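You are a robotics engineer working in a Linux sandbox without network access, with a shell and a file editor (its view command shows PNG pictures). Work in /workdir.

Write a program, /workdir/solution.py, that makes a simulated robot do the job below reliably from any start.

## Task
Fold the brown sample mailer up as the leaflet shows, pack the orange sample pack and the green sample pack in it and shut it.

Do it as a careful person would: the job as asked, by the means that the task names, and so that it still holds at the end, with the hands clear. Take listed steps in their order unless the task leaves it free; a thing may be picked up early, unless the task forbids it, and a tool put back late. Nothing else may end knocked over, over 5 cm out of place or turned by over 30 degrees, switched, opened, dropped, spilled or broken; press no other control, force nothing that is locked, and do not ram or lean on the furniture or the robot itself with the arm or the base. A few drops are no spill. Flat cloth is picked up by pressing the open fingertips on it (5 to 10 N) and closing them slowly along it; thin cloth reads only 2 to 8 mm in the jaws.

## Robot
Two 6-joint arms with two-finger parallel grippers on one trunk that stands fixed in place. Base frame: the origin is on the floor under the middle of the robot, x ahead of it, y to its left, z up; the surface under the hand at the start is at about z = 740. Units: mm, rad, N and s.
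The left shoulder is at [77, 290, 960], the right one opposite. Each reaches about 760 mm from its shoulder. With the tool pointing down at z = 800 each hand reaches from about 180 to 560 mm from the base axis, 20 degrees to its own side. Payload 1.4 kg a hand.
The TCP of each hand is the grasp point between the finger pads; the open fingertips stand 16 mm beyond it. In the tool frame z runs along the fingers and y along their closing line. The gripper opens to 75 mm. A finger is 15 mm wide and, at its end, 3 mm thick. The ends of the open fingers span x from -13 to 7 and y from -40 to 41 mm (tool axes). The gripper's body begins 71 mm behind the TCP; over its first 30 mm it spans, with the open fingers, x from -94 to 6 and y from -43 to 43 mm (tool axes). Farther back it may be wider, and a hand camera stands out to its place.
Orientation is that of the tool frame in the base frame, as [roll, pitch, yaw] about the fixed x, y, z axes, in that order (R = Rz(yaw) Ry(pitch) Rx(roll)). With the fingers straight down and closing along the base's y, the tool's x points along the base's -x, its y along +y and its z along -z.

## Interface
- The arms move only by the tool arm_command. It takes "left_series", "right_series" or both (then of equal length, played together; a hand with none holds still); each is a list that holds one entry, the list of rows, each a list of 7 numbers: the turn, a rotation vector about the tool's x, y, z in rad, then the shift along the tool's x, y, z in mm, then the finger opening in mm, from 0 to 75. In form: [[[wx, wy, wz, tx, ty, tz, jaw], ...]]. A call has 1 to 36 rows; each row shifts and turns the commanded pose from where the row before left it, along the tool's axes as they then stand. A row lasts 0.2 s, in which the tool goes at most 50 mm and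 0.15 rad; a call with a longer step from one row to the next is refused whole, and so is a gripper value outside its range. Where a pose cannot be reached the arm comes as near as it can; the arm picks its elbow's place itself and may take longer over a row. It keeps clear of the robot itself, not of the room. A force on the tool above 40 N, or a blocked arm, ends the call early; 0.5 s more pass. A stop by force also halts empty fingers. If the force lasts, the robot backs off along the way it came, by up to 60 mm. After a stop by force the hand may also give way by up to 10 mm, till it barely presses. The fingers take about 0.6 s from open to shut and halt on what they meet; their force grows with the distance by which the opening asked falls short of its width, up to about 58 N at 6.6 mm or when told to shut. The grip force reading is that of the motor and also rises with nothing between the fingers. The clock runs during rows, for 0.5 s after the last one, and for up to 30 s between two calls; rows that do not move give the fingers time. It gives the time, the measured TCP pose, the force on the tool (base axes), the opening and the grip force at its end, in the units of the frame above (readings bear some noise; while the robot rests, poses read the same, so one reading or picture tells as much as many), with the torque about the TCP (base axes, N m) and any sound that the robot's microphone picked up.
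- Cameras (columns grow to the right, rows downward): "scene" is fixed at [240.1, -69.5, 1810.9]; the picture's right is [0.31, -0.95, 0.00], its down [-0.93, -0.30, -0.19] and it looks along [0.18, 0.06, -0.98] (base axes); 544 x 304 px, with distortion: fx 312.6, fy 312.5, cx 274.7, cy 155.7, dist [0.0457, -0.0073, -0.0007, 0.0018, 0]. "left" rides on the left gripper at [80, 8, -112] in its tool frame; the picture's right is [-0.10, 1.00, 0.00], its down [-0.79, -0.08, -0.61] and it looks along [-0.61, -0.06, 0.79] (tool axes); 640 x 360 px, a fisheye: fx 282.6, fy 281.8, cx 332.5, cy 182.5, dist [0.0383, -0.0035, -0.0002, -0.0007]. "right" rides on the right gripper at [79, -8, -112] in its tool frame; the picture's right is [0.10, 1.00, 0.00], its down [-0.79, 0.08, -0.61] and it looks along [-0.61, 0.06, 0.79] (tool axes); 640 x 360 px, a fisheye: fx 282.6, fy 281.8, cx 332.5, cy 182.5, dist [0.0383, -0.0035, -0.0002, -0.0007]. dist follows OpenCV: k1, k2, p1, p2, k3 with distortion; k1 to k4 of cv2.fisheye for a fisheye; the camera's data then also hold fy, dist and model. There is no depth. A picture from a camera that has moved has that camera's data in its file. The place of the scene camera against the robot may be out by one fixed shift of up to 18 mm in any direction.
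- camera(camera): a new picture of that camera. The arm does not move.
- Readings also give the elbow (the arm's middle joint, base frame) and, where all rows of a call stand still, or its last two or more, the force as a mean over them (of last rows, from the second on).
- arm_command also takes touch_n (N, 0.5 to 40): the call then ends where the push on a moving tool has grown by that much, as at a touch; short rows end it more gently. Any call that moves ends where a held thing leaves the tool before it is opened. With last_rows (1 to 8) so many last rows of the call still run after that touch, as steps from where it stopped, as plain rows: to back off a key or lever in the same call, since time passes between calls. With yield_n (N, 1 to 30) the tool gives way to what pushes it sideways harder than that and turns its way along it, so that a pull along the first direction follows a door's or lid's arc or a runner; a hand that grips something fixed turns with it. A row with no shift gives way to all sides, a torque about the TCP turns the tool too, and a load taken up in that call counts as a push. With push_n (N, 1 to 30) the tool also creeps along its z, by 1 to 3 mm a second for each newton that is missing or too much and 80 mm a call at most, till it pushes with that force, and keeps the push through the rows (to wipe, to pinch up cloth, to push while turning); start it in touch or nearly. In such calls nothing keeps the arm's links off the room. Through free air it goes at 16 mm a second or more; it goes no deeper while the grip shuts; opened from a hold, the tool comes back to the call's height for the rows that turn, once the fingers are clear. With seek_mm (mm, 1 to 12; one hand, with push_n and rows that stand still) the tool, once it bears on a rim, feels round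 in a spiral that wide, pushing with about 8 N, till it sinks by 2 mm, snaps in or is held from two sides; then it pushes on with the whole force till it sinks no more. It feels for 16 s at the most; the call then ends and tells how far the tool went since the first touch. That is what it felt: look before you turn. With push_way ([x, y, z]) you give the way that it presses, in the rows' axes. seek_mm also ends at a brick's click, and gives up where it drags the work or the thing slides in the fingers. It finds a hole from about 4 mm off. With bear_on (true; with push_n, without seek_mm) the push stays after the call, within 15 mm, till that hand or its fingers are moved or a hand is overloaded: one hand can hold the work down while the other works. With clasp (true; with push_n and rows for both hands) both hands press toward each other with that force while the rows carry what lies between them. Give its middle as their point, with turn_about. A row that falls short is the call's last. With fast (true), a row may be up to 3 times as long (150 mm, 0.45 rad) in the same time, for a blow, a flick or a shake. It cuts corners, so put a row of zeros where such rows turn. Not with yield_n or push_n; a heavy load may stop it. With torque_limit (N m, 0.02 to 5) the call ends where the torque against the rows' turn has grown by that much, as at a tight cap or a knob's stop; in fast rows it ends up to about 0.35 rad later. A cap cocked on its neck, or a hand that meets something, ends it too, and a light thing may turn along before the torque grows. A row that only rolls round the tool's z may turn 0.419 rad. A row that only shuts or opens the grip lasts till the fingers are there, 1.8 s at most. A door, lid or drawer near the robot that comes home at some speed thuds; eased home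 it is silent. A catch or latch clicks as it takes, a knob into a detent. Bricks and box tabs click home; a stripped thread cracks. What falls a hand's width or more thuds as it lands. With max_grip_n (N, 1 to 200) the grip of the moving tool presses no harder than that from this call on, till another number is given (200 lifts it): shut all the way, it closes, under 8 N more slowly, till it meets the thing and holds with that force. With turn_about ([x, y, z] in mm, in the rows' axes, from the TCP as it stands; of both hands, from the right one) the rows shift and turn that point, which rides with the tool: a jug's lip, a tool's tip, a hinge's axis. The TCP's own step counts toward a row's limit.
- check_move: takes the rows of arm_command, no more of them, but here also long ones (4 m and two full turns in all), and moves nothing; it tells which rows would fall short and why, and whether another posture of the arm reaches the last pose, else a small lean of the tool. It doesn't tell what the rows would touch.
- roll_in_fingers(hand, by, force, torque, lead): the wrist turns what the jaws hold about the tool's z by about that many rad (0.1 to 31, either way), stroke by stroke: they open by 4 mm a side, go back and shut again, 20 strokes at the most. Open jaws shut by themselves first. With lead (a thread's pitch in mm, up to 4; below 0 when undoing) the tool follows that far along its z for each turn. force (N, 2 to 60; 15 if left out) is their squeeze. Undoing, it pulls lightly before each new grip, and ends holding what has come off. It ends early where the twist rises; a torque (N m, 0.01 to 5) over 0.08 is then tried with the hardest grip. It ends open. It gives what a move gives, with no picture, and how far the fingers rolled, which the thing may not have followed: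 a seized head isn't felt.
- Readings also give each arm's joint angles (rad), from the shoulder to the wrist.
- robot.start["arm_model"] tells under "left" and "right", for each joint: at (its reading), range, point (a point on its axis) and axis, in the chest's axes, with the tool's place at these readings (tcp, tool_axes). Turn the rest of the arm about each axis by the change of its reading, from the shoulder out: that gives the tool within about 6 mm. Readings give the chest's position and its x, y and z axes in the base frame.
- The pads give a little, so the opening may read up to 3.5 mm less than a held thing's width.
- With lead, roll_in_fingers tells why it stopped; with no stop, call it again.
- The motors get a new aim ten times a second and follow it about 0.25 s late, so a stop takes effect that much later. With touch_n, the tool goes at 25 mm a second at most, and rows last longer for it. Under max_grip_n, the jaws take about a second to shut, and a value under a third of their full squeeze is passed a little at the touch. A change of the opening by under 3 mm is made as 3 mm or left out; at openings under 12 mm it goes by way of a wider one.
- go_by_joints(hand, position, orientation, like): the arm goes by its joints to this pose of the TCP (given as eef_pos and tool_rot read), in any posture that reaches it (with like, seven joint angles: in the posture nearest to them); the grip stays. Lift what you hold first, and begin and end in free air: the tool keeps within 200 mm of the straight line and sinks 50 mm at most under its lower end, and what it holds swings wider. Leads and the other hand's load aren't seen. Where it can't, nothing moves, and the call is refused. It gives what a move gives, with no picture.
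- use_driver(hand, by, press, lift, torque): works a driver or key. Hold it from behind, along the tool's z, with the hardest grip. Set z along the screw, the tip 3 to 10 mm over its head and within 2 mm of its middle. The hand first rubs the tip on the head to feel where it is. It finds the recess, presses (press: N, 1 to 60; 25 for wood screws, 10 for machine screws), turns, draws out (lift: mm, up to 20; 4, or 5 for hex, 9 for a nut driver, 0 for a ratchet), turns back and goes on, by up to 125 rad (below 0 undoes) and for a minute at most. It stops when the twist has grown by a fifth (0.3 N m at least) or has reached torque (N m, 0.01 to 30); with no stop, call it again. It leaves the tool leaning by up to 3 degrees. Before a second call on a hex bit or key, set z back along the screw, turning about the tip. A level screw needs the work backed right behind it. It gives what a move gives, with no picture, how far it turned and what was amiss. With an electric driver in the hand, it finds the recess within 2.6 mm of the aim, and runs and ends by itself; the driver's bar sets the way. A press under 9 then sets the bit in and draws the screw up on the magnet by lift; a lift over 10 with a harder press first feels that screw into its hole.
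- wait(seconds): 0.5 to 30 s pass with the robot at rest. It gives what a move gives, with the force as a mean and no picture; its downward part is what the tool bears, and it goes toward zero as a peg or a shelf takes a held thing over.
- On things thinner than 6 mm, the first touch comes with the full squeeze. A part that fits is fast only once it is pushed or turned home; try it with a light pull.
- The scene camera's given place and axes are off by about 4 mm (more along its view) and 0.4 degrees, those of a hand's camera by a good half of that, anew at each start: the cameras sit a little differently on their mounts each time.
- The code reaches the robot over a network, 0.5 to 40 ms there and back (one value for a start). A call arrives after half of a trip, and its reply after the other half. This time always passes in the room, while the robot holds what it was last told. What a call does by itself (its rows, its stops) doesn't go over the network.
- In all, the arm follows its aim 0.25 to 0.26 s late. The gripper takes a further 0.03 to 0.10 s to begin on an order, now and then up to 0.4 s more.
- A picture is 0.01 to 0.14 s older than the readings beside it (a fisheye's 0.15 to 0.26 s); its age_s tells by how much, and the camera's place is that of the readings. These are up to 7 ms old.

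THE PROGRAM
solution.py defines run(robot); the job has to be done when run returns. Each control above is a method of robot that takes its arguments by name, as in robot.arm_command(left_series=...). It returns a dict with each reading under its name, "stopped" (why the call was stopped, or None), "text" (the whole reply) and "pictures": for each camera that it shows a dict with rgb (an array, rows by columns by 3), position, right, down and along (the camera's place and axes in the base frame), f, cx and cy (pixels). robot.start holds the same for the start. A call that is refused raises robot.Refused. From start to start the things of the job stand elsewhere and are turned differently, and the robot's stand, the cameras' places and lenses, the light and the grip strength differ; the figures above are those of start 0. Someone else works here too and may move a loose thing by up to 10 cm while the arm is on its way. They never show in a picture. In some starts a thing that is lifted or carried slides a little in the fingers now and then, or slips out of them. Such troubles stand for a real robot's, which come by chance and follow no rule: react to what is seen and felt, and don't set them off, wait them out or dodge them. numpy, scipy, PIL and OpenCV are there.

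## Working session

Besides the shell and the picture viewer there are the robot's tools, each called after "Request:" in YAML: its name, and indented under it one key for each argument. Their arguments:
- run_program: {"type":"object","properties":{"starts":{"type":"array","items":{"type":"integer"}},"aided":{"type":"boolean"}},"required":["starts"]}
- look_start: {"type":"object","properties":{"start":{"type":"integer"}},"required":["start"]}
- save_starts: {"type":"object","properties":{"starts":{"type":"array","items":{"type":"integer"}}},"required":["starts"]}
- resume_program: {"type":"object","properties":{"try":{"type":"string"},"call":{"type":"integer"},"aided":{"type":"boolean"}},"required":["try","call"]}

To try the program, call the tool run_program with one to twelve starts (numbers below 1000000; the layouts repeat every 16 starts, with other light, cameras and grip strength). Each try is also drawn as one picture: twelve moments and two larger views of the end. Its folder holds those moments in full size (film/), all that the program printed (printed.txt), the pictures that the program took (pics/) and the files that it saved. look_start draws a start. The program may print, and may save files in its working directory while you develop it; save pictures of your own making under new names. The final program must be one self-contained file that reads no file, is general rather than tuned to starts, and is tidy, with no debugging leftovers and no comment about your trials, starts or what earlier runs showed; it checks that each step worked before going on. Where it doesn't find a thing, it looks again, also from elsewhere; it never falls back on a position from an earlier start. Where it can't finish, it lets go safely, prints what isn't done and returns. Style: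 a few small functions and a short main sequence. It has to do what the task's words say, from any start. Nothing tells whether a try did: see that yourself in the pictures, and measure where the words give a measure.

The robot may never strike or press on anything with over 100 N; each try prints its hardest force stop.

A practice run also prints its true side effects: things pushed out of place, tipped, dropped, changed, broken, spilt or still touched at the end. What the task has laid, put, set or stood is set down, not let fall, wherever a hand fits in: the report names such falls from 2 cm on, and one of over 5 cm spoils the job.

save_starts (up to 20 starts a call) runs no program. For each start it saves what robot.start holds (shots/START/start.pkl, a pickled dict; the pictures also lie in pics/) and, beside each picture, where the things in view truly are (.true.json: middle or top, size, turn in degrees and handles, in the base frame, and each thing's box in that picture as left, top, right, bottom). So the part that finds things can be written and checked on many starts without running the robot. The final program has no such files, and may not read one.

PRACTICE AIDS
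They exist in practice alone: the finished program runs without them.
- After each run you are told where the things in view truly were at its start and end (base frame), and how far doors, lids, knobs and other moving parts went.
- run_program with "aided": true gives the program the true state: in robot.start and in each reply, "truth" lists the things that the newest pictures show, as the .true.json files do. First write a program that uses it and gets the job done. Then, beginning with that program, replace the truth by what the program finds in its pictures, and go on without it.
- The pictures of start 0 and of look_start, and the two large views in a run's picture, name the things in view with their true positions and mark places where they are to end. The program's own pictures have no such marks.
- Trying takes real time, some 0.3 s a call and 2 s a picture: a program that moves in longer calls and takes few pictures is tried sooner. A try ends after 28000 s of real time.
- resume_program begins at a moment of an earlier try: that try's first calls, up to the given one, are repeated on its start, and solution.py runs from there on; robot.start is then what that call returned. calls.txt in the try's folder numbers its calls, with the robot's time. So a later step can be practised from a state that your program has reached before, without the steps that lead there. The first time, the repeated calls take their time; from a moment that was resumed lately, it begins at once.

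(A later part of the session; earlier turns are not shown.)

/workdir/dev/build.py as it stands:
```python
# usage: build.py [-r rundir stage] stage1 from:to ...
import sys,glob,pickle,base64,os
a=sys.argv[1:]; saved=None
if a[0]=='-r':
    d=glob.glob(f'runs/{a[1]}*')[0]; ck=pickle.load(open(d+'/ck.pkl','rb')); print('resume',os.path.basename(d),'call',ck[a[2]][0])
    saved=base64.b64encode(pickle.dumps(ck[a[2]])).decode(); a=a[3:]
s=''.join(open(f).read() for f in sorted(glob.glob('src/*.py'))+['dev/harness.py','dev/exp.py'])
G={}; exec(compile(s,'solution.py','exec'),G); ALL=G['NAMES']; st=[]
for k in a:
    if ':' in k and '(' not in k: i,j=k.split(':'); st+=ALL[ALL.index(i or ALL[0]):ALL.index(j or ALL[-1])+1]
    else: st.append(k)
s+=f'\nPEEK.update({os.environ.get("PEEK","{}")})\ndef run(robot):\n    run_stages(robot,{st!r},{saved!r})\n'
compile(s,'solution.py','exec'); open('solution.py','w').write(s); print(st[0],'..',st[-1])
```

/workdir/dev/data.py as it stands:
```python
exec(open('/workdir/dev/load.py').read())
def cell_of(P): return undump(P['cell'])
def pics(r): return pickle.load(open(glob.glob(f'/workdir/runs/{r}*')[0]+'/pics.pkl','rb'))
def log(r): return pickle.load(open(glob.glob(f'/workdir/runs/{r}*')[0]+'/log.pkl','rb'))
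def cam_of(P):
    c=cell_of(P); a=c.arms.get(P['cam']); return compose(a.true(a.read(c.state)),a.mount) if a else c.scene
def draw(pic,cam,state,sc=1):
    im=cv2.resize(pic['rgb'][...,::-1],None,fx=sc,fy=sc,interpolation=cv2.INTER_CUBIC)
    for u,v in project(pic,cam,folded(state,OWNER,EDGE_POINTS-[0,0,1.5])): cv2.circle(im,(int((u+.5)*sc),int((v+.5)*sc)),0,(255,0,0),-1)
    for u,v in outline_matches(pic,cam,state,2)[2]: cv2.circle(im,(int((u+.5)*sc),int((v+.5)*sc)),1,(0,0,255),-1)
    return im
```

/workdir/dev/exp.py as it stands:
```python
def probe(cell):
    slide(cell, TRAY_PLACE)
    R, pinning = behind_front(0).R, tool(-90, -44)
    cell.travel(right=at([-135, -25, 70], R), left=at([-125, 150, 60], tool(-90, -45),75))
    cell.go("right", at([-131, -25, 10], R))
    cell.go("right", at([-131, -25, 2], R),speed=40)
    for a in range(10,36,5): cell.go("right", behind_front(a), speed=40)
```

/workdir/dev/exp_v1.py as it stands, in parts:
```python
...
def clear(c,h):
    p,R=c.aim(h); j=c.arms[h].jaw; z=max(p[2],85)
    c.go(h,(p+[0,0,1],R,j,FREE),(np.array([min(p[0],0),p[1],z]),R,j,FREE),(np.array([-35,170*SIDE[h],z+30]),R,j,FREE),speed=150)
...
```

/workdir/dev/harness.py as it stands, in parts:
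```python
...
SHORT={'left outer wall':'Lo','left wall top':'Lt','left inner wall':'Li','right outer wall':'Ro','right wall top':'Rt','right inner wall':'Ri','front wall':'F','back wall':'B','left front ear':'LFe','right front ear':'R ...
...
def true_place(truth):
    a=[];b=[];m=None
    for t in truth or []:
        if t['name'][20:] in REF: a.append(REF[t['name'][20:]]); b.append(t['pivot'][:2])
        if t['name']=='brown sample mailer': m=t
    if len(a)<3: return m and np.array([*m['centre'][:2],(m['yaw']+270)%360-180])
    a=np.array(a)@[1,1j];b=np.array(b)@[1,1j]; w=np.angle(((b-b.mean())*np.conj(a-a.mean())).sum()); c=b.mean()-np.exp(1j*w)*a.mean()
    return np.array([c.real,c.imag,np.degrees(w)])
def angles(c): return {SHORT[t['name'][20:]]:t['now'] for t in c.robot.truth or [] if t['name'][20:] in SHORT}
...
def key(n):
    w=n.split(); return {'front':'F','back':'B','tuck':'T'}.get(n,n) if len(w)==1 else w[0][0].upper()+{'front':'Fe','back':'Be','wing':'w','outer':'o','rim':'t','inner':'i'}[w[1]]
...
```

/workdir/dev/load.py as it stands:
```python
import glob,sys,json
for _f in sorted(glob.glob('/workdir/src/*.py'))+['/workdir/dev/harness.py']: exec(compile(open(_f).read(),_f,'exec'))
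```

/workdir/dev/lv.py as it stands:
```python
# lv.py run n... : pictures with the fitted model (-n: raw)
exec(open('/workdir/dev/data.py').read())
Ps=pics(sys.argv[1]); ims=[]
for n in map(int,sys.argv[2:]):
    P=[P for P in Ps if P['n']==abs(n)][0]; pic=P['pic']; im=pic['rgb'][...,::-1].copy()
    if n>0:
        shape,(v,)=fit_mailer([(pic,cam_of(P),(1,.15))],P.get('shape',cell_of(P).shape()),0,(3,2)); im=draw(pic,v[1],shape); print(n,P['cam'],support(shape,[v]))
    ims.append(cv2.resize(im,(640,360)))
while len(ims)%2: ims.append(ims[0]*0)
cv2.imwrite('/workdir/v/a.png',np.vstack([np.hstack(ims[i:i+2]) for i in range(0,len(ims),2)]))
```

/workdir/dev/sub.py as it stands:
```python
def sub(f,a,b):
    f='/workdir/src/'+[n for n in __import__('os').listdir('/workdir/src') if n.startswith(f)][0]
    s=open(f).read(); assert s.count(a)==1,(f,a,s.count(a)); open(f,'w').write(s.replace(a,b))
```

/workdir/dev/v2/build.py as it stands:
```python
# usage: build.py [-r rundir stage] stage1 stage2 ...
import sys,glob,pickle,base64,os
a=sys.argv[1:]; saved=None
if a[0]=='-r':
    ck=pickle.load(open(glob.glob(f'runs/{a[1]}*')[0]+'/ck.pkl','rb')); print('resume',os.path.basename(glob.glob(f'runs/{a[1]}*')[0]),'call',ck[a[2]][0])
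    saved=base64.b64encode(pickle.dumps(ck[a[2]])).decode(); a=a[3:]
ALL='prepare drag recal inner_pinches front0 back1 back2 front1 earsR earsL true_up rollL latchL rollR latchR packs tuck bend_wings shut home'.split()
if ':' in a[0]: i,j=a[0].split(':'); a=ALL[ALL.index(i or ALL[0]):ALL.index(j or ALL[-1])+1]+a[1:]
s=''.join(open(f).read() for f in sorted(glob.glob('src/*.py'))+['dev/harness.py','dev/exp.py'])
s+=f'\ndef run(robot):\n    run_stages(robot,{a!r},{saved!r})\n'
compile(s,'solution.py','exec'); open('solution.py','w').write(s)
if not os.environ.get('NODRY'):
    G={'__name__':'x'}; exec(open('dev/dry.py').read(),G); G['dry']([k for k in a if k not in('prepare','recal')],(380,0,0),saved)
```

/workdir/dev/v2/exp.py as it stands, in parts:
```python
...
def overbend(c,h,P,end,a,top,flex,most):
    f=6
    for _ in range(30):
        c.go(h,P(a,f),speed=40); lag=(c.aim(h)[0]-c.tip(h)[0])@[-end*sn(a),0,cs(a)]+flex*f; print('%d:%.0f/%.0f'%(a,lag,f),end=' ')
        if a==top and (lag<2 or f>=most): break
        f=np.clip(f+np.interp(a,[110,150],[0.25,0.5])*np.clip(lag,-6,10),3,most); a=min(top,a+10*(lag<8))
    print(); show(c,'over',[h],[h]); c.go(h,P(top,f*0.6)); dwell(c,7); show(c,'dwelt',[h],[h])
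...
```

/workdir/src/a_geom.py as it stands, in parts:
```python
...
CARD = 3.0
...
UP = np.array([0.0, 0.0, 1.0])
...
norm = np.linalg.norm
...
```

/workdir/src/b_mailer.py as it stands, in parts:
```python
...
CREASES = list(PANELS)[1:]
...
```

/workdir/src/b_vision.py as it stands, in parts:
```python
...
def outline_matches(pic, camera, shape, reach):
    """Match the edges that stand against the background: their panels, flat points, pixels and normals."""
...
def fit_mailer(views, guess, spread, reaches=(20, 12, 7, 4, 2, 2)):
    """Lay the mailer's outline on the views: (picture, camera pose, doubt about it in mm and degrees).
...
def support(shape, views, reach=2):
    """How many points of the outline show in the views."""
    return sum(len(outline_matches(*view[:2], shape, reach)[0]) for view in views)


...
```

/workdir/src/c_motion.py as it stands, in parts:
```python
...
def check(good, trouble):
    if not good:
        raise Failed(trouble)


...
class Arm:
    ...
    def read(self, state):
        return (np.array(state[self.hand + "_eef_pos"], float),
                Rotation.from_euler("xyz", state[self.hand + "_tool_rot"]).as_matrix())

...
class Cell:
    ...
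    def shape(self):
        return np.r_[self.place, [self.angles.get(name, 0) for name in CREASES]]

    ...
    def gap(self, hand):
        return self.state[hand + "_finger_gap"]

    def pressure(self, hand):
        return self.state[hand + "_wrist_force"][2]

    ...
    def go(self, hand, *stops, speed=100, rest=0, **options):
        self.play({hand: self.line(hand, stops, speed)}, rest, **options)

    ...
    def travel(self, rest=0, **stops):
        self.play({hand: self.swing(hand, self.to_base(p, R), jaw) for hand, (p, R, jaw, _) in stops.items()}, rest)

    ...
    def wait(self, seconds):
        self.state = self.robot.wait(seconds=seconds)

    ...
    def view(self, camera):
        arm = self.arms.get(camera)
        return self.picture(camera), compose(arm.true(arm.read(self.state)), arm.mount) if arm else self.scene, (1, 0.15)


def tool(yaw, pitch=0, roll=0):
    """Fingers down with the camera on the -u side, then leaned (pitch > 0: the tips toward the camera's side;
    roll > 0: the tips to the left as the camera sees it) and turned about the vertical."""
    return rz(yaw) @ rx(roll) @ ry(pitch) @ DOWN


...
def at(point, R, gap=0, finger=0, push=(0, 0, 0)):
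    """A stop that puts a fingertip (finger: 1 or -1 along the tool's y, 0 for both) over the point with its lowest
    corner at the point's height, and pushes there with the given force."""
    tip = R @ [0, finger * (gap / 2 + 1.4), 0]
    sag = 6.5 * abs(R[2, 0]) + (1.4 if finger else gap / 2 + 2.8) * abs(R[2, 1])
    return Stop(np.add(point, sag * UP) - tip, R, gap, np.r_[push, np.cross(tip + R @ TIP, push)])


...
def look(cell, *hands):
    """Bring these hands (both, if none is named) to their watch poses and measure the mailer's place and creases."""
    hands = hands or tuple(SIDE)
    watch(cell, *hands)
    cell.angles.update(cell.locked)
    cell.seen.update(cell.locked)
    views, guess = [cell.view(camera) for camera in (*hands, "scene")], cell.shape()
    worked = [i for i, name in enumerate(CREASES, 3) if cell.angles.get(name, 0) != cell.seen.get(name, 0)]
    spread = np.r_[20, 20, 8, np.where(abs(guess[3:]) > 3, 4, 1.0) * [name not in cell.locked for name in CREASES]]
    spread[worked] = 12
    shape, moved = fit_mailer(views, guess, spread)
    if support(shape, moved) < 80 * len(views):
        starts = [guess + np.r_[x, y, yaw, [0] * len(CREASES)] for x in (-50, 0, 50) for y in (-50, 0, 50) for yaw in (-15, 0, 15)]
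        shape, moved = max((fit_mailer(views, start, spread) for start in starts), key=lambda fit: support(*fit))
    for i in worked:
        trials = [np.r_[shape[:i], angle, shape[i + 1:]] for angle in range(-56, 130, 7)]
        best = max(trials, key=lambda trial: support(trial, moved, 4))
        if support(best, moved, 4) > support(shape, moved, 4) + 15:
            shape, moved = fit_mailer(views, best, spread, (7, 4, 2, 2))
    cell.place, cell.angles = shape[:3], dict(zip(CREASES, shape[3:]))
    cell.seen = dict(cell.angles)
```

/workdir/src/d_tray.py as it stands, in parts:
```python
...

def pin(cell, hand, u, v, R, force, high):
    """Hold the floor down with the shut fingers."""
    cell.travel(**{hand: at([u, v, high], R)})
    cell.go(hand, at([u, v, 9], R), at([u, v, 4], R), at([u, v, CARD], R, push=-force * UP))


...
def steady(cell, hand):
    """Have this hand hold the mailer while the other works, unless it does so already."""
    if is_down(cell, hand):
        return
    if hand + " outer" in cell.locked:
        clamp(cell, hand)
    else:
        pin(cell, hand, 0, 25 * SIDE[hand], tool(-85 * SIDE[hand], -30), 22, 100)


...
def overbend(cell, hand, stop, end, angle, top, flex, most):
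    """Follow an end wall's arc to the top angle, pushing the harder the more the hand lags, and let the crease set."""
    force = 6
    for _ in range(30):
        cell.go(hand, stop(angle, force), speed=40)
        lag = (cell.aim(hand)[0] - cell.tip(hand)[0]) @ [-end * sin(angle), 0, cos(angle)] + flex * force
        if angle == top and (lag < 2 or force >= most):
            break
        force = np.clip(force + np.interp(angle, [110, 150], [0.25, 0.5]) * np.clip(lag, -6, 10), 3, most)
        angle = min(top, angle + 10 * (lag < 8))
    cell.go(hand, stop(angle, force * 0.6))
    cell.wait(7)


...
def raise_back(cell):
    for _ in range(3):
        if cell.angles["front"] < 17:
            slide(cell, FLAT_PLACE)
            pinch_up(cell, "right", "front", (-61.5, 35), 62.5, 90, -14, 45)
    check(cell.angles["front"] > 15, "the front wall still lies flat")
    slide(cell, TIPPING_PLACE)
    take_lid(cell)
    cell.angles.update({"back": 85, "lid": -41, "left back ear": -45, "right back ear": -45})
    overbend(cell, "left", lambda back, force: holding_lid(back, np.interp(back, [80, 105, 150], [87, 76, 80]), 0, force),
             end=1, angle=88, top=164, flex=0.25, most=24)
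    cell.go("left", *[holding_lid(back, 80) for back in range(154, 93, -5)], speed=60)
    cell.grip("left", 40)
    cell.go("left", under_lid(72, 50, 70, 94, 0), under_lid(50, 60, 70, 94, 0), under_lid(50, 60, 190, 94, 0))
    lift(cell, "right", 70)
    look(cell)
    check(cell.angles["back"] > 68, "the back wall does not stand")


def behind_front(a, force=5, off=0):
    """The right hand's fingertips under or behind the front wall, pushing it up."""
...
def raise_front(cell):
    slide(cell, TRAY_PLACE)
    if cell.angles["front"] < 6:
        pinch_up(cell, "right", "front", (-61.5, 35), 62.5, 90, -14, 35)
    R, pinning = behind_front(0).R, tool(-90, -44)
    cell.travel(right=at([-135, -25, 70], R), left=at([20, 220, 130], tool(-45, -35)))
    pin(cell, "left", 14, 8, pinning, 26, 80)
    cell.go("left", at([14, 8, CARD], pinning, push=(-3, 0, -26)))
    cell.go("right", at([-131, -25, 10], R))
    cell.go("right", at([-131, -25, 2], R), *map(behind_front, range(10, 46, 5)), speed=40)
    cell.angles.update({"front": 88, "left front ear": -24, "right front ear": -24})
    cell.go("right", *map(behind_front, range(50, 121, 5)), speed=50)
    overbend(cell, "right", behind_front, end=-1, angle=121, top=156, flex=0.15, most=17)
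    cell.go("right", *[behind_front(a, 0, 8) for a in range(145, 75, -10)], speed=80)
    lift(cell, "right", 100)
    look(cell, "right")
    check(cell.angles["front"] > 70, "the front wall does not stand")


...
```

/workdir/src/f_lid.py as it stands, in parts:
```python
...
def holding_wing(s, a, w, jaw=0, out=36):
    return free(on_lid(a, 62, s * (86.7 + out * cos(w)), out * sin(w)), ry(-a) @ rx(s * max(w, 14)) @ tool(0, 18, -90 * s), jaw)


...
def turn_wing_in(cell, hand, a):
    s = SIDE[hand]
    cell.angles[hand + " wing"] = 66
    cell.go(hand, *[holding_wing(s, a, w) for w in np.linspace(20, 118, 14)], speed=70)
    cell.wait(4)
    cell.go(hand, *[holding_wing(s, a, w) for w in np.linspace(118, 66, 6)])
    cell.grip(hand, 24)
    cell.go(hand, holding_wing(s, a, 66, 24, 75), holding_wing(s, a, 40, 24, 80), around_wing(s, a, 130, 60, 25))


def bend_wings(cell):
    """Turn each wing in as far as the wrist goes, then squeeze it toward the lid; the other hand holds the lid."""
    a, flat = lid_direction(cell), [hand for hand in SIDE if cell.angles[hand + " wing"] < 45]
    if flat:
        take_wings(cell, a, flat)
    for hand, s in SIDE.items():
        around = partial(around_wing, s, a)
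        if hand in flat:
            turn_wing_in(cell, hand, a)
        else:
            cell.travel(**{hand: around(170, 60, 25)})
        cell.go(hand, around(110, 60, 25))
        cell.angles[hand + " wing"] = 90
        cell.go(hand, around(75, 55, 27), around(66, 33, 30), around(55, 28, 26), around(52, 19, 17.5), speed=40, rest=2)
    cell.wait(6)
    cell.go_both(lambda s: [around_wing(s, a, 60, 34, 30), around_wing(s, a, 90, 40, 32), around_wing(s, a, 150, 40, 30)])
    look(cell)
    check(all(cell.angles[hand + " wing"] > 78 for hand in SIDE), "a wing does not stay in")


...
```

View /workdir/v/a.png

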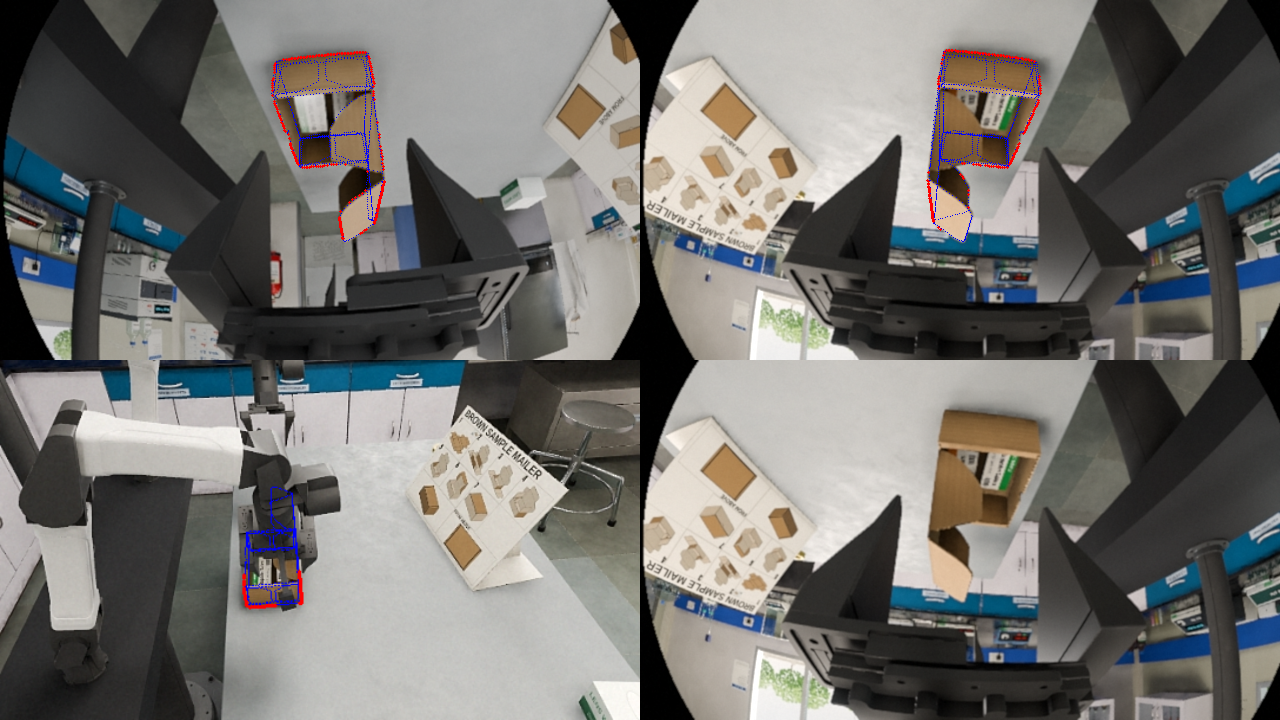

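```bash
cd /workdir && cat > dev/relook.py <<'E'
# replay the logged looks; print creases that are off
exec(open('/workdir/dev/data.py').read()); import os,time
from multiprocessing import Pool
exec(os.environ.get('MOD',''))
def watch(*a): pass
def one(r):
    out=[]; grp=[]; n=0; sups=[]
    for P in pics(r):
        if 'look' not in P['who']: continue
        grp.append(P)
        if P['cam']!='scene': continue
        c=cell_of(grp[0]); by={Q['cam']:Q['pic'] for Q in grp}; c.picture=by.get; T=list({t['name']:t for Q in grp for t in Q['truth']}.values())
        if P['who'][-1]=='raise_back' and c.angles['back']>50: c.angles['front']=11
        worked=[k for k in CREASES if c.angles.get(k,0)!=c.seen.get(k,0)]
        look(c,*[h for h in by if h!='scene']); A={SHORT[t['name'][20:]]:t['now'] for t in T if t['name'][20:] in SHORT}; n+=1
        V=[c.view(k) for k in by]; sups.append(support(*fit_mailer(V,c.shape(),0,(3,2)))/len(V))
        e=true_place(T)-c.place-c.gauge
        bad=['%s%s=%d(%d)'%(key(k),'*'*(k in worked),c.angles[k],A[key(k)]) for k in CREASES if key(k) in A and abs(A[key(k)]-c.angles[k])>(2 if k in('front','back') and A[key(k)]>60 else 4 if k=='front' else 7)]
        if bad or norm(e*[1,1,2])>4.5: out.append(' '.join([r,str(P['n']),P['who'][-1],str(e)]+bad))
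        grp=[]
    return out+['%s %d looks, support min %d med %d'%(r,n,min(sups),np.median(sups))]
with Pool(2) as p:
    for o in p.map(one,sys.argv[1:]): print('\n'.join(o))
E
time OMP_NUM_THREADS=1 python3 dev/relook.py 115_start2 115_start7 117_start5 117_start8 117_start9 117_start10 117_start11
```

```text
115_start2 28 looks, support min 124 med 188
115_start7 263 raise_front [ 2.1  0.1 -0.1] LFe*=-1(-31)
115_start7 266 fold_ears [0.7 0.2 0. ] LFe=-1(-31)
115_start7 275 fold_ears [ 1.7 -0.5 -0.3] LFe=-1(-31)
115_start7 284 fold_ears [ 1.6 -0.5 -0.3] LFe=-1(-31)
115_start7 289 fold_ears [ 2.  -1.2 -0.1] LFe=-1(-31)
115_start7 294 fold_ears [ 1.9 -1.4  0.2] LFe=-1(-31)
115_start7 26 looks, support min 158 med 198
117_start5 32 looks, support min 146 med 202
117_start8 28 looks, support min 165 med 206
117_start9 566 bend_wings [ 1.7  0.2 -0.3] Rw*=3(93)
117_start9 570 look [ 1.  -0.3 -0.4] Rw=3(93)
117_start9 581 look [ 0.8 -0.1 -0.5] Rw=3(93)
117_start9 592 look [ 0.8 -0.3 -0.5] Lw=85(92) Rw=3(93)
117_start9 31 looks, support min 107 med 188
117_start10 19 looks, support min 127 med 190
117_start11 386 fold_ears [ 0.9 -0.4  0.4] LBe*=90(5)
117_start11 395 square_ends [ 0.3 -0.1  0.4] LBe=90(5)
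117_start11 404 square_ends [ 0.8 -0.3  0.6] LBe=90(5)
117_start11 413 square_ends [ 0.2 -0.2  0.7] LBe=90(5)
117_start11 422 square_ends [ 0.4 -0.2  0.6] LBe=90(5)
117_start11 431 square_ends [ 0.5 -0.2  0.6] LBe=90(5)
117_start11 438 look [ 0.6 -0.5 -0. ] LBe=90(5)
117_start11 447 square_ends [ 0.9 -0.6  0. ] LBe=90(5)
117_start11 456 square_ends [0.8 0.1 0. ] LBe=90(5)
117_start11 465 square_ends [ 0.2 -0.6  0.1] LBe=90(5)
117_start11 474 square_ends [ 0.1 -0.4  0. ] LBe=90(5)
117_start11 483 square_ends [ 0.8 -1.   0.2] LBe=90(5)
117_start11 487 look [ 0.1 -0.5 -0.1] LBe=90(5)
117_start11 496 square_ends [ 1.4 -1.1  1. ] LBe=90(5)
117_start11 505 square_ends [ 0.5 -1.1  0.5] LBe=90(5)
117_start11 514 square_ends [ 0.5 -1.   0.3] LBe=90(5)
117_start11 532 square_ends [ 0.1 -1.5  1. ] LBe=90(6)
117_start11 536 look [-0.4 -1.3  0.8] LBe=90(6)
117_start11 41 looks, support min 128 med 183
real	1m26.405s
user	2m32.182s
sys	0m1.643s
```

```bash
cd /workdir && python3 dev/p.py 117_start11 fold_earsL | grep -v watch | cut -c1-130; python3 dev/lv.py 117_start11 385 386
```

```text
# 117_start11
358 unpin: L[12 58 108] e[-3 4 -5] f[0 -1 -3] |[2 -1 0]|
363 LOOK [390 -5 -1] moved [2 -1 0] err[0 -1 1] RBe=84(88)
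364 pin: R[-5 -28 101] e[-5 -3 -2] f[0 1 2]
365 pin: R[-11 -34 -4] e[-11 -8 -11] f[0 -1 27]
368 LOOK [390 -5 -1] RBe=84(88)
369 fold_ear: L[-87 233 137] e[-8 3 6] f[2 0 0]
370 fold_ear: L[-124 186 62] e[-11 7 2] f[1 0 0]
371 fold_ear: L[-93 141 27] e[-10 8 2] f[3 0 -2]
372 fold_ear: L[-47 71 7] e[-4 11 -6] f[5 0 -2] LFe=158
374 fold_ear: L[-30 190 49] e[-5 7 2] f[1 0 -2] LFe=93
377 LOOK [389 -5 -1] LFe=90 RBe=84(88)
378 fold_ear: L[74 234 134] e[-6 4 4] f[-7 1 -1]
379 fold_ear: L[103 189 54] e[-11 10 -6] f[2 0 -1]
380 fold_ear: L[86 146 25] e[2 12 0] f[-2 1 3] B=87 LBe=-21
381 fold_ear: L[42 72 8] e[-5 11 -5] f[-3 2 2] B=83 LBe=2
383 fold_ear: L[23 191 48] e[-4 9 2] f[-1 1 -1] LBe=5
386 LOOK [389 -5 -1] LBe=90(5) RBe=84(88)
385 left 144
386 scene 200
```

View /workdir/v/a.png

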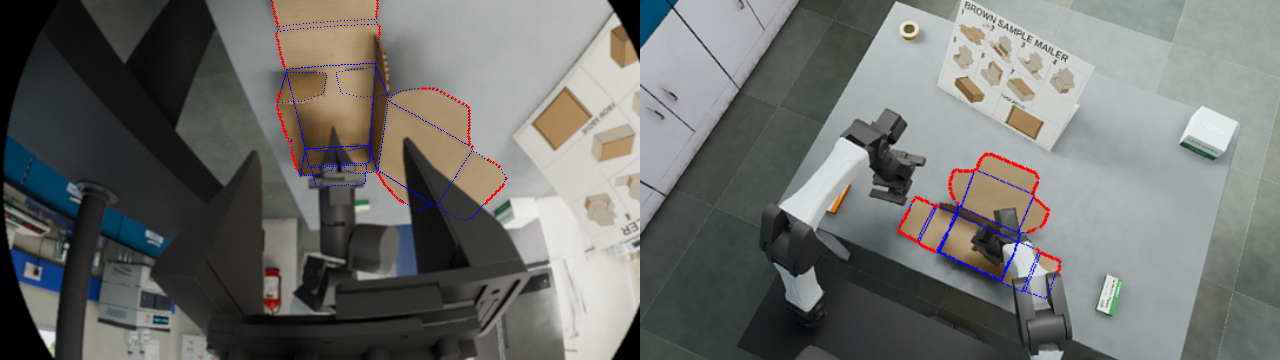

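```bash
cd /workdir && python3 - <<'E'
exec(open('dev/sub.py').read())
sub('b_v','''    """How many points of the outline show in the views."""
    return sum(len(outline_matches(*view[:2], shape, reach)[0]) for view in views)''','''    """How much of the outline shows in the views; edges that fall on each other count once."""
    return sum(len(np.unique(outline_matches(*view[:2], shape, reach)[2] // 5, axis=0)) for view in views)''')
sub('c_','''< 80 * len(views)''','< 40 * len(views)')
sub('c_','''        if support(best, moved, 4) > support(shape, moved, 4) + 15:
''','''        GAIN.append((CREASES[i - 3], int(shape[i]), best[i], support(best, moved, 4) - support(shape, moved, 4)))  # DEV
        if support(best, moved, 4) > support(shape, moved, 4) + 8:
''')
s=open('dev/relook.py').read()
s=s.replace("def watch(*a): pass","def watch(*a): pass\nGAIN=[]").replace("        if bad or norm","        bad=[b for b in bad if '*' in b or P['who'][-1]!='look' and 0]+['[%s %d>%d(%d) +%d]'%(key(k),a,b,A.get(key(k),999),g) for k,a,b,g in GAIN if g>3 and abs(a-b)>7]; GAIN.clear()\n        if bad or norm")
open('dev/relook.py','w').write(s)
E
time OMP_NUM_THREADS=1 python3 dev/relook.py 115_start2 115_start7 117_start5 117_start8 117_start9 117_start10 117_start11
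```

```text
115_start2 28 looks, support min 60 med 85
115_start7 263 raise_front [ 2.1  0.1 -0.1] LFe*=-1(-31) [LFe -1>-42(-31) +8]
115_start7 508 bend_wings [ 1.9 -1.2 -0.2] [Rw 93>28(93) +5]
115_start7 26 looks, support min 60 med 84
117_start5 32 looks, support min 54 med 78
117_start8 28 looks, support min 68 med 89
117_start9 566 bend_wings [ 1.8  0.2 -0.4] Rw*=86(93) [Rw 86>7(93) +5]
117_start9 31 looks, support min 55 med 80
117_start10 344 look [ 0.5 -0.2  0.6] RFe*=-22(-1) [RFe -22>-7(-1) +8]
117_start10 19 looks, support min 65 med 99
117_start11 272 look [ 0.3 -0.3 -0.1] [F 49>28(999) +24] [RFe -35>0(0) +16]
117_start11 386 fold_ears [ 0.9 -0.4  0.4] LBe*=90(5) [LBe 90>0(5) +5]
117_start11 41 looks, support min 61 med 83
real	1m11.572s
user	2m8.104s
sys	0m1.364s
```

```bash
cd /workdir && sed -i '/# DEV/d' src/c_motion.py && python3 - <<'E'
exec(open('dev/sub.py').read())
sub('c_','support(shape, moved, 4) + 8:','support(shape, moved, 4) + 7:')
sub('d_','''def pin(cell, hand, u, v, R, force, high):
    """Hold the floor down with the shut fingers."""
    cell.travel(**{hand: at([u, v, high], R)})
    cell.go(hand, at([u, v, 9], R), at([u, v, 4], R), at([u, v, CARD], R, push=-force * UP))
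''','''def pin(cell, hand, u, v, R, high, drag=0):
    """Hold the floor down with the shut fingers, with about 25 N."""
    force = 17
    cell.travel(**{hand: at([u, v, high], R)})
    cell.go(hand, at([u, v, 9], R), at([u, v, 4], R))
    for _ in range(4):
        cell.go(hand, at([u, v, CARD], R, push=(drag, 0, -force)))
        if cell.pressure(hand) > 23.5:
            return
        force += min(6, 0.9 * (26 - cell.pressure(hand)))
    check(cell.pressure(hand) > 15, "the fingers do not bear on the floor")
''')
sub('d_','-30), 22, 100)','-30), 100)')
sub('d_','''    R, pinning = behind_front(0).R, tool(-90, -44)
''','''    R = behind_front(0).R
''')
sub('d_','''    pin(cell, "left", 14, 8, pinning, 26, 80)
    cell.go("left", at([14, 8, CARD], pinning, push=(-3, 0, -26)))
''','''    pin(cell, "left", 16, 8, tool(-90, -44), 80, drag=-2)
''')
sub('d_','''    if cell.angles["front"] < 6:
''','''    if cell.angles["front"] < 9:
''')
sub('d_','''    cell.go("right", *map(behind_front, range(50, 121, 5)), speed=50)
    overbend(cell, "right", behind_front, end=-1, angle=121, top=156, flex=0.15, most=17)''','''    overbend(cell, "right", behind_front, end=-1, angle=46, top=156, flex=0.15, most=17)''')
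sub('d_','''    force = 6
    for _ in range(30):''','''    force = 6
    for _ in range(40):''')
sub('d_','''{"back": 85, "lid": -41,''','''{"front": 10, "back": 85, "lid": -41,''')
sub('f_','''    cell.angles[hand + " wing"] = 66
    cell.go(hand, *[holding_wing(s, a, w) for w in np.linspace(20, 118, 14)], speed=70)
    cell.wait(4)
''','''    cell.angles[hand + " wing"] = 25
    cell.go(hand, *[holding_wing(s, a, w) for w in np.linspace(20, 118, 14)], speed=70)
    cell.wait(4)
    check(cell.gap(hand) > 0.8, "a wing slipped from the jaws")
    cell.angles[hand + " wing"] = cell.seen[hand + " wing"] = 66
''')
sub('f_','''        cell.angles[hand + " wing"] = 90
''','''        cell.angles[hand + " wing"] = cell.seen[hand + " wing"] = 90
''')
E
: > dev/exp.py; python3 dev/dry.py raise_front:raise_front; PEEK="{'take_lid':['right']}" python3 dev/build.py -r 117_start11 start_sideR raise_back raise_front
```

```text
   check: the fingers do not bear on the floor
raise_front raise_front {rfin:F: -4}
raise_front overbend {rfin:F: -3}
time 221
resume 117_start11 call 176
raise_back .. raise_front
```

Request:
resume_program:
  try: "117_start11"
  call: 176
  aided: true

```text
start 11: the program ran to its end; ended at 442 s after 137 calls; force stops 0; side effects: sample mailer is still touched; picture: runs/119_start11/film.png
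truly, at the start (base frame, mm): brown sample mailer middle [399.0, 15.0, 741.0], turned -73.0 degrees; orange sample pack middle [562.0, 434.0, 749.0], turned 109.0 degrees; brown sample mailer inside top [403.0, 16.0, 743.0], turned -73.0 degrees; green sample pack middle [445.0, -364.0, 749.0], turned -105.0 degrees; brown sample mailer left inner wall middle [342.0, 205.0, 741.0], turned to 0.0 degrees (shut 90.0, open 0.0); brown sample mailer left wall top middle [352.0, 173.0, 741.0], turned to 0.0 degrees (shut 90.0, open 0.0); brown sample mailer left outer wall middle [362.0, 139.0, 741.0], turned to 0.0 degrees (shut 90.0, open 0.0); brown sample mailer left back ear middle [452.0, 158.0, 741.0], turned to 0.0 degrees (shut 90.0, open 0.0); brown sample mailer left front ear middle [277.0, 106.0, 741.0], turned to -0.0 degrees (shut 90.0, open 0.0); brown sample mailer right front ear middle [347.0, -129.0, 741.0], turned to -0.0 degrees (shut 90.0, open 0.0); brown sample mailer front wall middle [311.0, -12.0, 741.0], turned to 0.0 degrees (shut 90.0, open 0.0); brown sample mailer left lid wing middle [546.0, 174.0, 741.0], turned to 0.0 degrees (shut 90.0, open 0.0); brown sample mailer back wall middle [489.0, 41.0, 741.0], turned to -0.0 degrees (shut 90.0, open 0.0); brown sample mailer right outer wall middle [437.0, -110.0, 741.0], turned to 0.0 degrees (shut 90.0, open 0.0); brown sample mailer right wall top middle [447.0, -143.0, 741.0], turned to 0.0 degrees (shut 90.0, open 0.0); brown sample mailer lid middle [576.0, 67.0, 741.0], turned to 0.0 degrees (shut 90.0, open 0.0)
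truly, at the end (base frame, mm): brown sample mailer middle [402.0, -3.0, 741.0], turned -92.0 degrees; orange sample pack middle [375.0, 438.0, 749.0], turned 180.0 degrees; brown sample mailer inside top [406.0, -3.0, 743.0], turned -92.0 degrees; green sample pack middle [419.0, -389.0, 749.0], turned -179.0 degrees; brown sample mailer back wall middle [466.0, -5.0, 773.0], turned to 85.2 degrees (shut 90.0, open 0.0); brown sample mailer front wall middle [339.0, -1.0, 773.0], turned to 88.4 degrees (shut 90.0, open 0.0); brown sample mailer left outer wall middle [406.0, 127.0, 742.0], turned to 0.0 degrees (shut 90.0, open 0.0); brown sample mailer left back ear middle [488.0, 109.0, 770.0], turned to -44.7 degrees (shut 90.0, open 0.0); brown sample mailer lid middle [512.0, -6.0, 846.0], turned to -41.5 degrees (shut 90.0, open 0.0); brown sample mailer left front ear middle [335.0, 121.0, 771.0], turned to -17.3 degrees (shut 90.0, open 0.0); brown sample mailer left wall top middle [407.0, 162.0, 742.0], turned to -0.1 degrees (shut 90.0, open 0.0); brown sample mailer right back ear middle [481.0, -120.0, 770.0], turned to -44.7 degrees (shut 90.0, open 0.0); brown sample mailer right outer wall middle [398.0, -133.0, 741.0], turned to -0.0 degrees (shut 90.0, open 0.0); brown sample mailer left lid wing middle [515.0, 104.0, 847.0], turned to 1.4 degrees (shut 90.0, open 0.0); brown sample mailer right front ear middle [327.0, -122.0, 771.0], turned to -17.3 degrees (shut 90.0, open 0.0); brown sample mailer left inner wall middle [408.0, 195.0, 750.0], turned to 15.5 degrees (shut 90.0, open 0.0)
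truly, parts that move: brown sample mailer left inner wall turns from 90 (shut) to 0 (open) degrees: 0 at the start, -0.1 to 40.2 on the way, 15.5 at the end; brown sample mailer left wall top turns from 90 (shut) to 0 (open) degrees: 0 at the start, -0.5 to 11.1 on the way, -0.1 at the end; brown sample mailer left outer wall turns from 90 (shut) to 0 (open) degrees: 0 at the start, -0.1 to 0.4 on the way, 0 at the end; brown sample mailer left back ear turns from 90 (shut) to 0 (open) degrees: 0 at the start, -78.8 to 0 on the way, -44.7 at the end; brown sample mailer left front ear turns from 90 (shut) to 0 (open) degrees: -0 at the start, -34.7 to -0 on the way, -17.3 at the end; brown sample mailer right front ear turns from 90 (shut) to 0 (open) degrees: -0 at the start, -34.7 to 0.6 on the way, -17.3 at the end; brown sample mailer front wall turns from 90 (shut) to 0 (open) degrees: 0 at the start, -5.9 to 148.5 on the way, 88.4 at the end; brown sample mailer left lid wing turns from 90 (shut) to 0 (open) degrees: 0 at the start, 0 to 8.2 on the way, 1.4 at the end
END raise_front 441.5
```

```bash
cd /workdir && python3 dev/p.py 119 raise_back raise_front | grep -v "watch\|settle\|slide\|overbend: L" | sed -n '12,$p' | cut -c1-120
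```

```text
194 LOOK [360 -4 1] err[0 -1 1] F=24 Li=17 Ri=15
203 LOOK [341 -1 2] moved [3 -1 2]
204 take_lid: R[-72 -22 87] e[-4 -7 -4] f[2 2 -1] g75/0
206 take_lid: R[-74 -26 5] e[-6 -11 -9] f[-2 -1 8] g75/0 |[-2 -1 1] z13 t8| F=-3
208 take_lid: L[184 177 92] e[0 0 -5] f[0 1 2] g75/0 |[-1 -1 1] z12 t7|
210 take_lid: L[207 63 49] e[1 -2 1] f[-5 0 3] g75/0 |[-1 -1 1] z12 t7| F=-6
212 take_lid: L[193 67 64] e[-1 -1 -3] f[5 -1 -4] g26/0 |[-2 -1 1] z14 t9| F=-3 B=5 Lw=6
214 take_lid: R[-75 -28 8] e[-8 -13 -8] f[0 0 27] g74/0 |[0 -1 1]| F=3 B=19 lid=8
216 take_lid: R[-57 -30 -2] e[-15 -15 -8] f[1 -2 28] g20/0 |[-6 -1 1]|
218 take_lid: L[80 66 148] e[4 0 0] f[5 -2 -2] g26/1 |[-6 -1 1]| B=72
220 take_lid: L[83 65 144] e[6 -3 4] f[-2 1 0] g14/1 |[-6 -1 1]| B=74 Lw=1
222 take_lid: L[78 66 142] e[1 -2 2] f[0 1 2] g2/60 |[-6 -1 1]| lid=14
238 raise_back: L[66 65 143] e[-5 -3 3] f[-6 0 -1] g2/60 |[-4 -2 0]| B=99 LBe=-45 RBe=-45 lid=-21
239 raise_back: L[70 66 142] e[0 -2 2] f[-5 -1 0] g40/0 |[-4 -2 0]| lid=-32
240 raise_back: L[90 177 143] f[3 0 -2] g60/0 |[-4 -2 0]| B=89
241 lift: R[-39 -14 70] e[2 1 0] f[0 0 -2] g20/0 |[-4 -2 0]| lid=-40
245 LOOK [337 -3 1] moved [-4 -2 0] F=8 B=89 lid=-40 LBe=-45 RBe=-46
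254 LOOK [379 -1 -1] moved [-7 -1 -1] F=5 B=86
263 LOOK [387 -1 -1] moved [1 -1 -1]
264 pinch_up: R[-96 32 81] e[-2 -3 -3] f[0 -1 1] g74/0
265 pinch_up: R[-96 31 5] e[-3 -4 -2] f[0 0 2] g74/0
270 pinch_up: R[-87 33 2] e[0 -2 -2] f[-4 -3 1] g74/0
271 pinch_up: R[-94 27 -6] e[-8 -8 -9] f[3 1 27] g74/0
272 pinch_up: R[-96 28 -6] e[-8 -7 -8] f[2 1 27] g71/16
273 pinch_up: R[-89 28 8] e[-1 -7 -8] f[0 0 27] g69/10 F=26
274 pinch_up: R[-86 30 16] e[-1 -5 -8] f[3 1 26] g61/6 |[2 0 0]| F=43
275 pinch_up: R[-85 33 21] e[0 -2 -4] f[2 0 8] g60/2 |[2 0 0]|
276 pinch_up: R[-92 35 29] e[-2 0 0] f[5 4 -3] g75/0 |[2 0 0]| F=16
277 pinch_up: R[-96 34 73] e[-4 0 -1] f[3 4 -1] g75/0 |[2 0 0]|
281 LOOK [389 0 -1] moved [2 0 0] F=18
282 raise_front: R[-139 -32 71] e[-4 -7 -4] f[2 2 -1] L[19 219 132] e[-1 -1 -2] f[4 0 0]
283 pin: L[17 6 85] e[1 -2 0] f[-4 1 0]
284 pin: L[13 7 8] e[-3 -1 -1] f[0 0 3]
285 pin: L[5 9 -1] e[-11 1 -8] f[0 2 21]
286 pin: L[4 10 -3] e[-12 2 -10] f[3 1 25]
287 raise_front: R[-132 -30 12] e[-2 -5 -3] f[-2 -1 2]
288 raise_front: R[-107 -29 35] e[2 -4 -2] f[-8 -2 -3] F=46
289 overbend: R[-105 -29 36] e[3 -4 -1] f[-9 -2 0]
290 overbend: R[-95 -28 44] e[4 -3 0] f[-8 -4 0] F=59
291 overbend: R[-82 -28 51] e[7 -3 2] f[-5 -2 -5] F=73
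292 overbend: R[-74 -28 53] e[5 -3 0] f[-6 -4 2] F=81
293 overbend: R[-67 -28 54] e[3 -3 -2] f[-7 -3 2] F=88
294 overbend: R[-62 -28 54] e[-2 -3 -2] f[-7 -3 3] F=93
295 overbend: R[-53 -28 52] e[-1 -3 -3] f[-6 -2 2] F=103
296 overbend: R[-44 -28 50] e[-1 -3 -2] f[-7 -2 2] F=114
297 overbend: R[-36 -28 45] e[-1 -3 -3] f[-7 -2 3] F=124
298 overbend: R[-29 -28 41] e[-1 -3 -2] f[-7 -2 4] F=134
299 overbend: R[-28 -24 36] e[-6 1 0] f[-8 -2 8] F=138 LFe=-6 RFe=-6
300 overbend: R[-27 -20 30] e[-9 5 1] f[-10 -3 14] F=143 LFe=-17 RFe=-17
301 overbend: R[-26 -20 29] e[-9 5 0] f[-10 -2 12] F=145 LFe=-23 RFe=-23
302 overbend: R[-26 -20 28] e[-9 5 -1] f[-8 -2 12] LFe=-26 RFe=-26
303 overbend: R[-26 -21 27] e[-8 4 -1] f[-6 1 14] F=147
304 overbend: R[-25 -21 27] e[-8 4 -2] f[-8 0 13]
305 overbend: R[-25 -21 26] e[-8 4 -3] f[-7 2 15] LFe=-30 RFe=-30
306 overbend: R[-25 -21 26] e[-8 4 -3] f[-7 2 14] LFe=-33 RFe=-33
307 overbend: R[-25 -20 27] e[-7 4 -2] f[-7 0 9]
309 raise_front: R[-80 -27 53] e[-2 -2 -2] f[4 1 -2] F=88 LFe=-17 RFe=-17
310 lift: R[-76 -24 101] e[3 0 1] f[1 0 -3]
313 LOOK [387 -1 -1] moved [-2 -1 0] err[2 0 0] F=89 LFe=-17 RFe=-18
END raise_front 442
```

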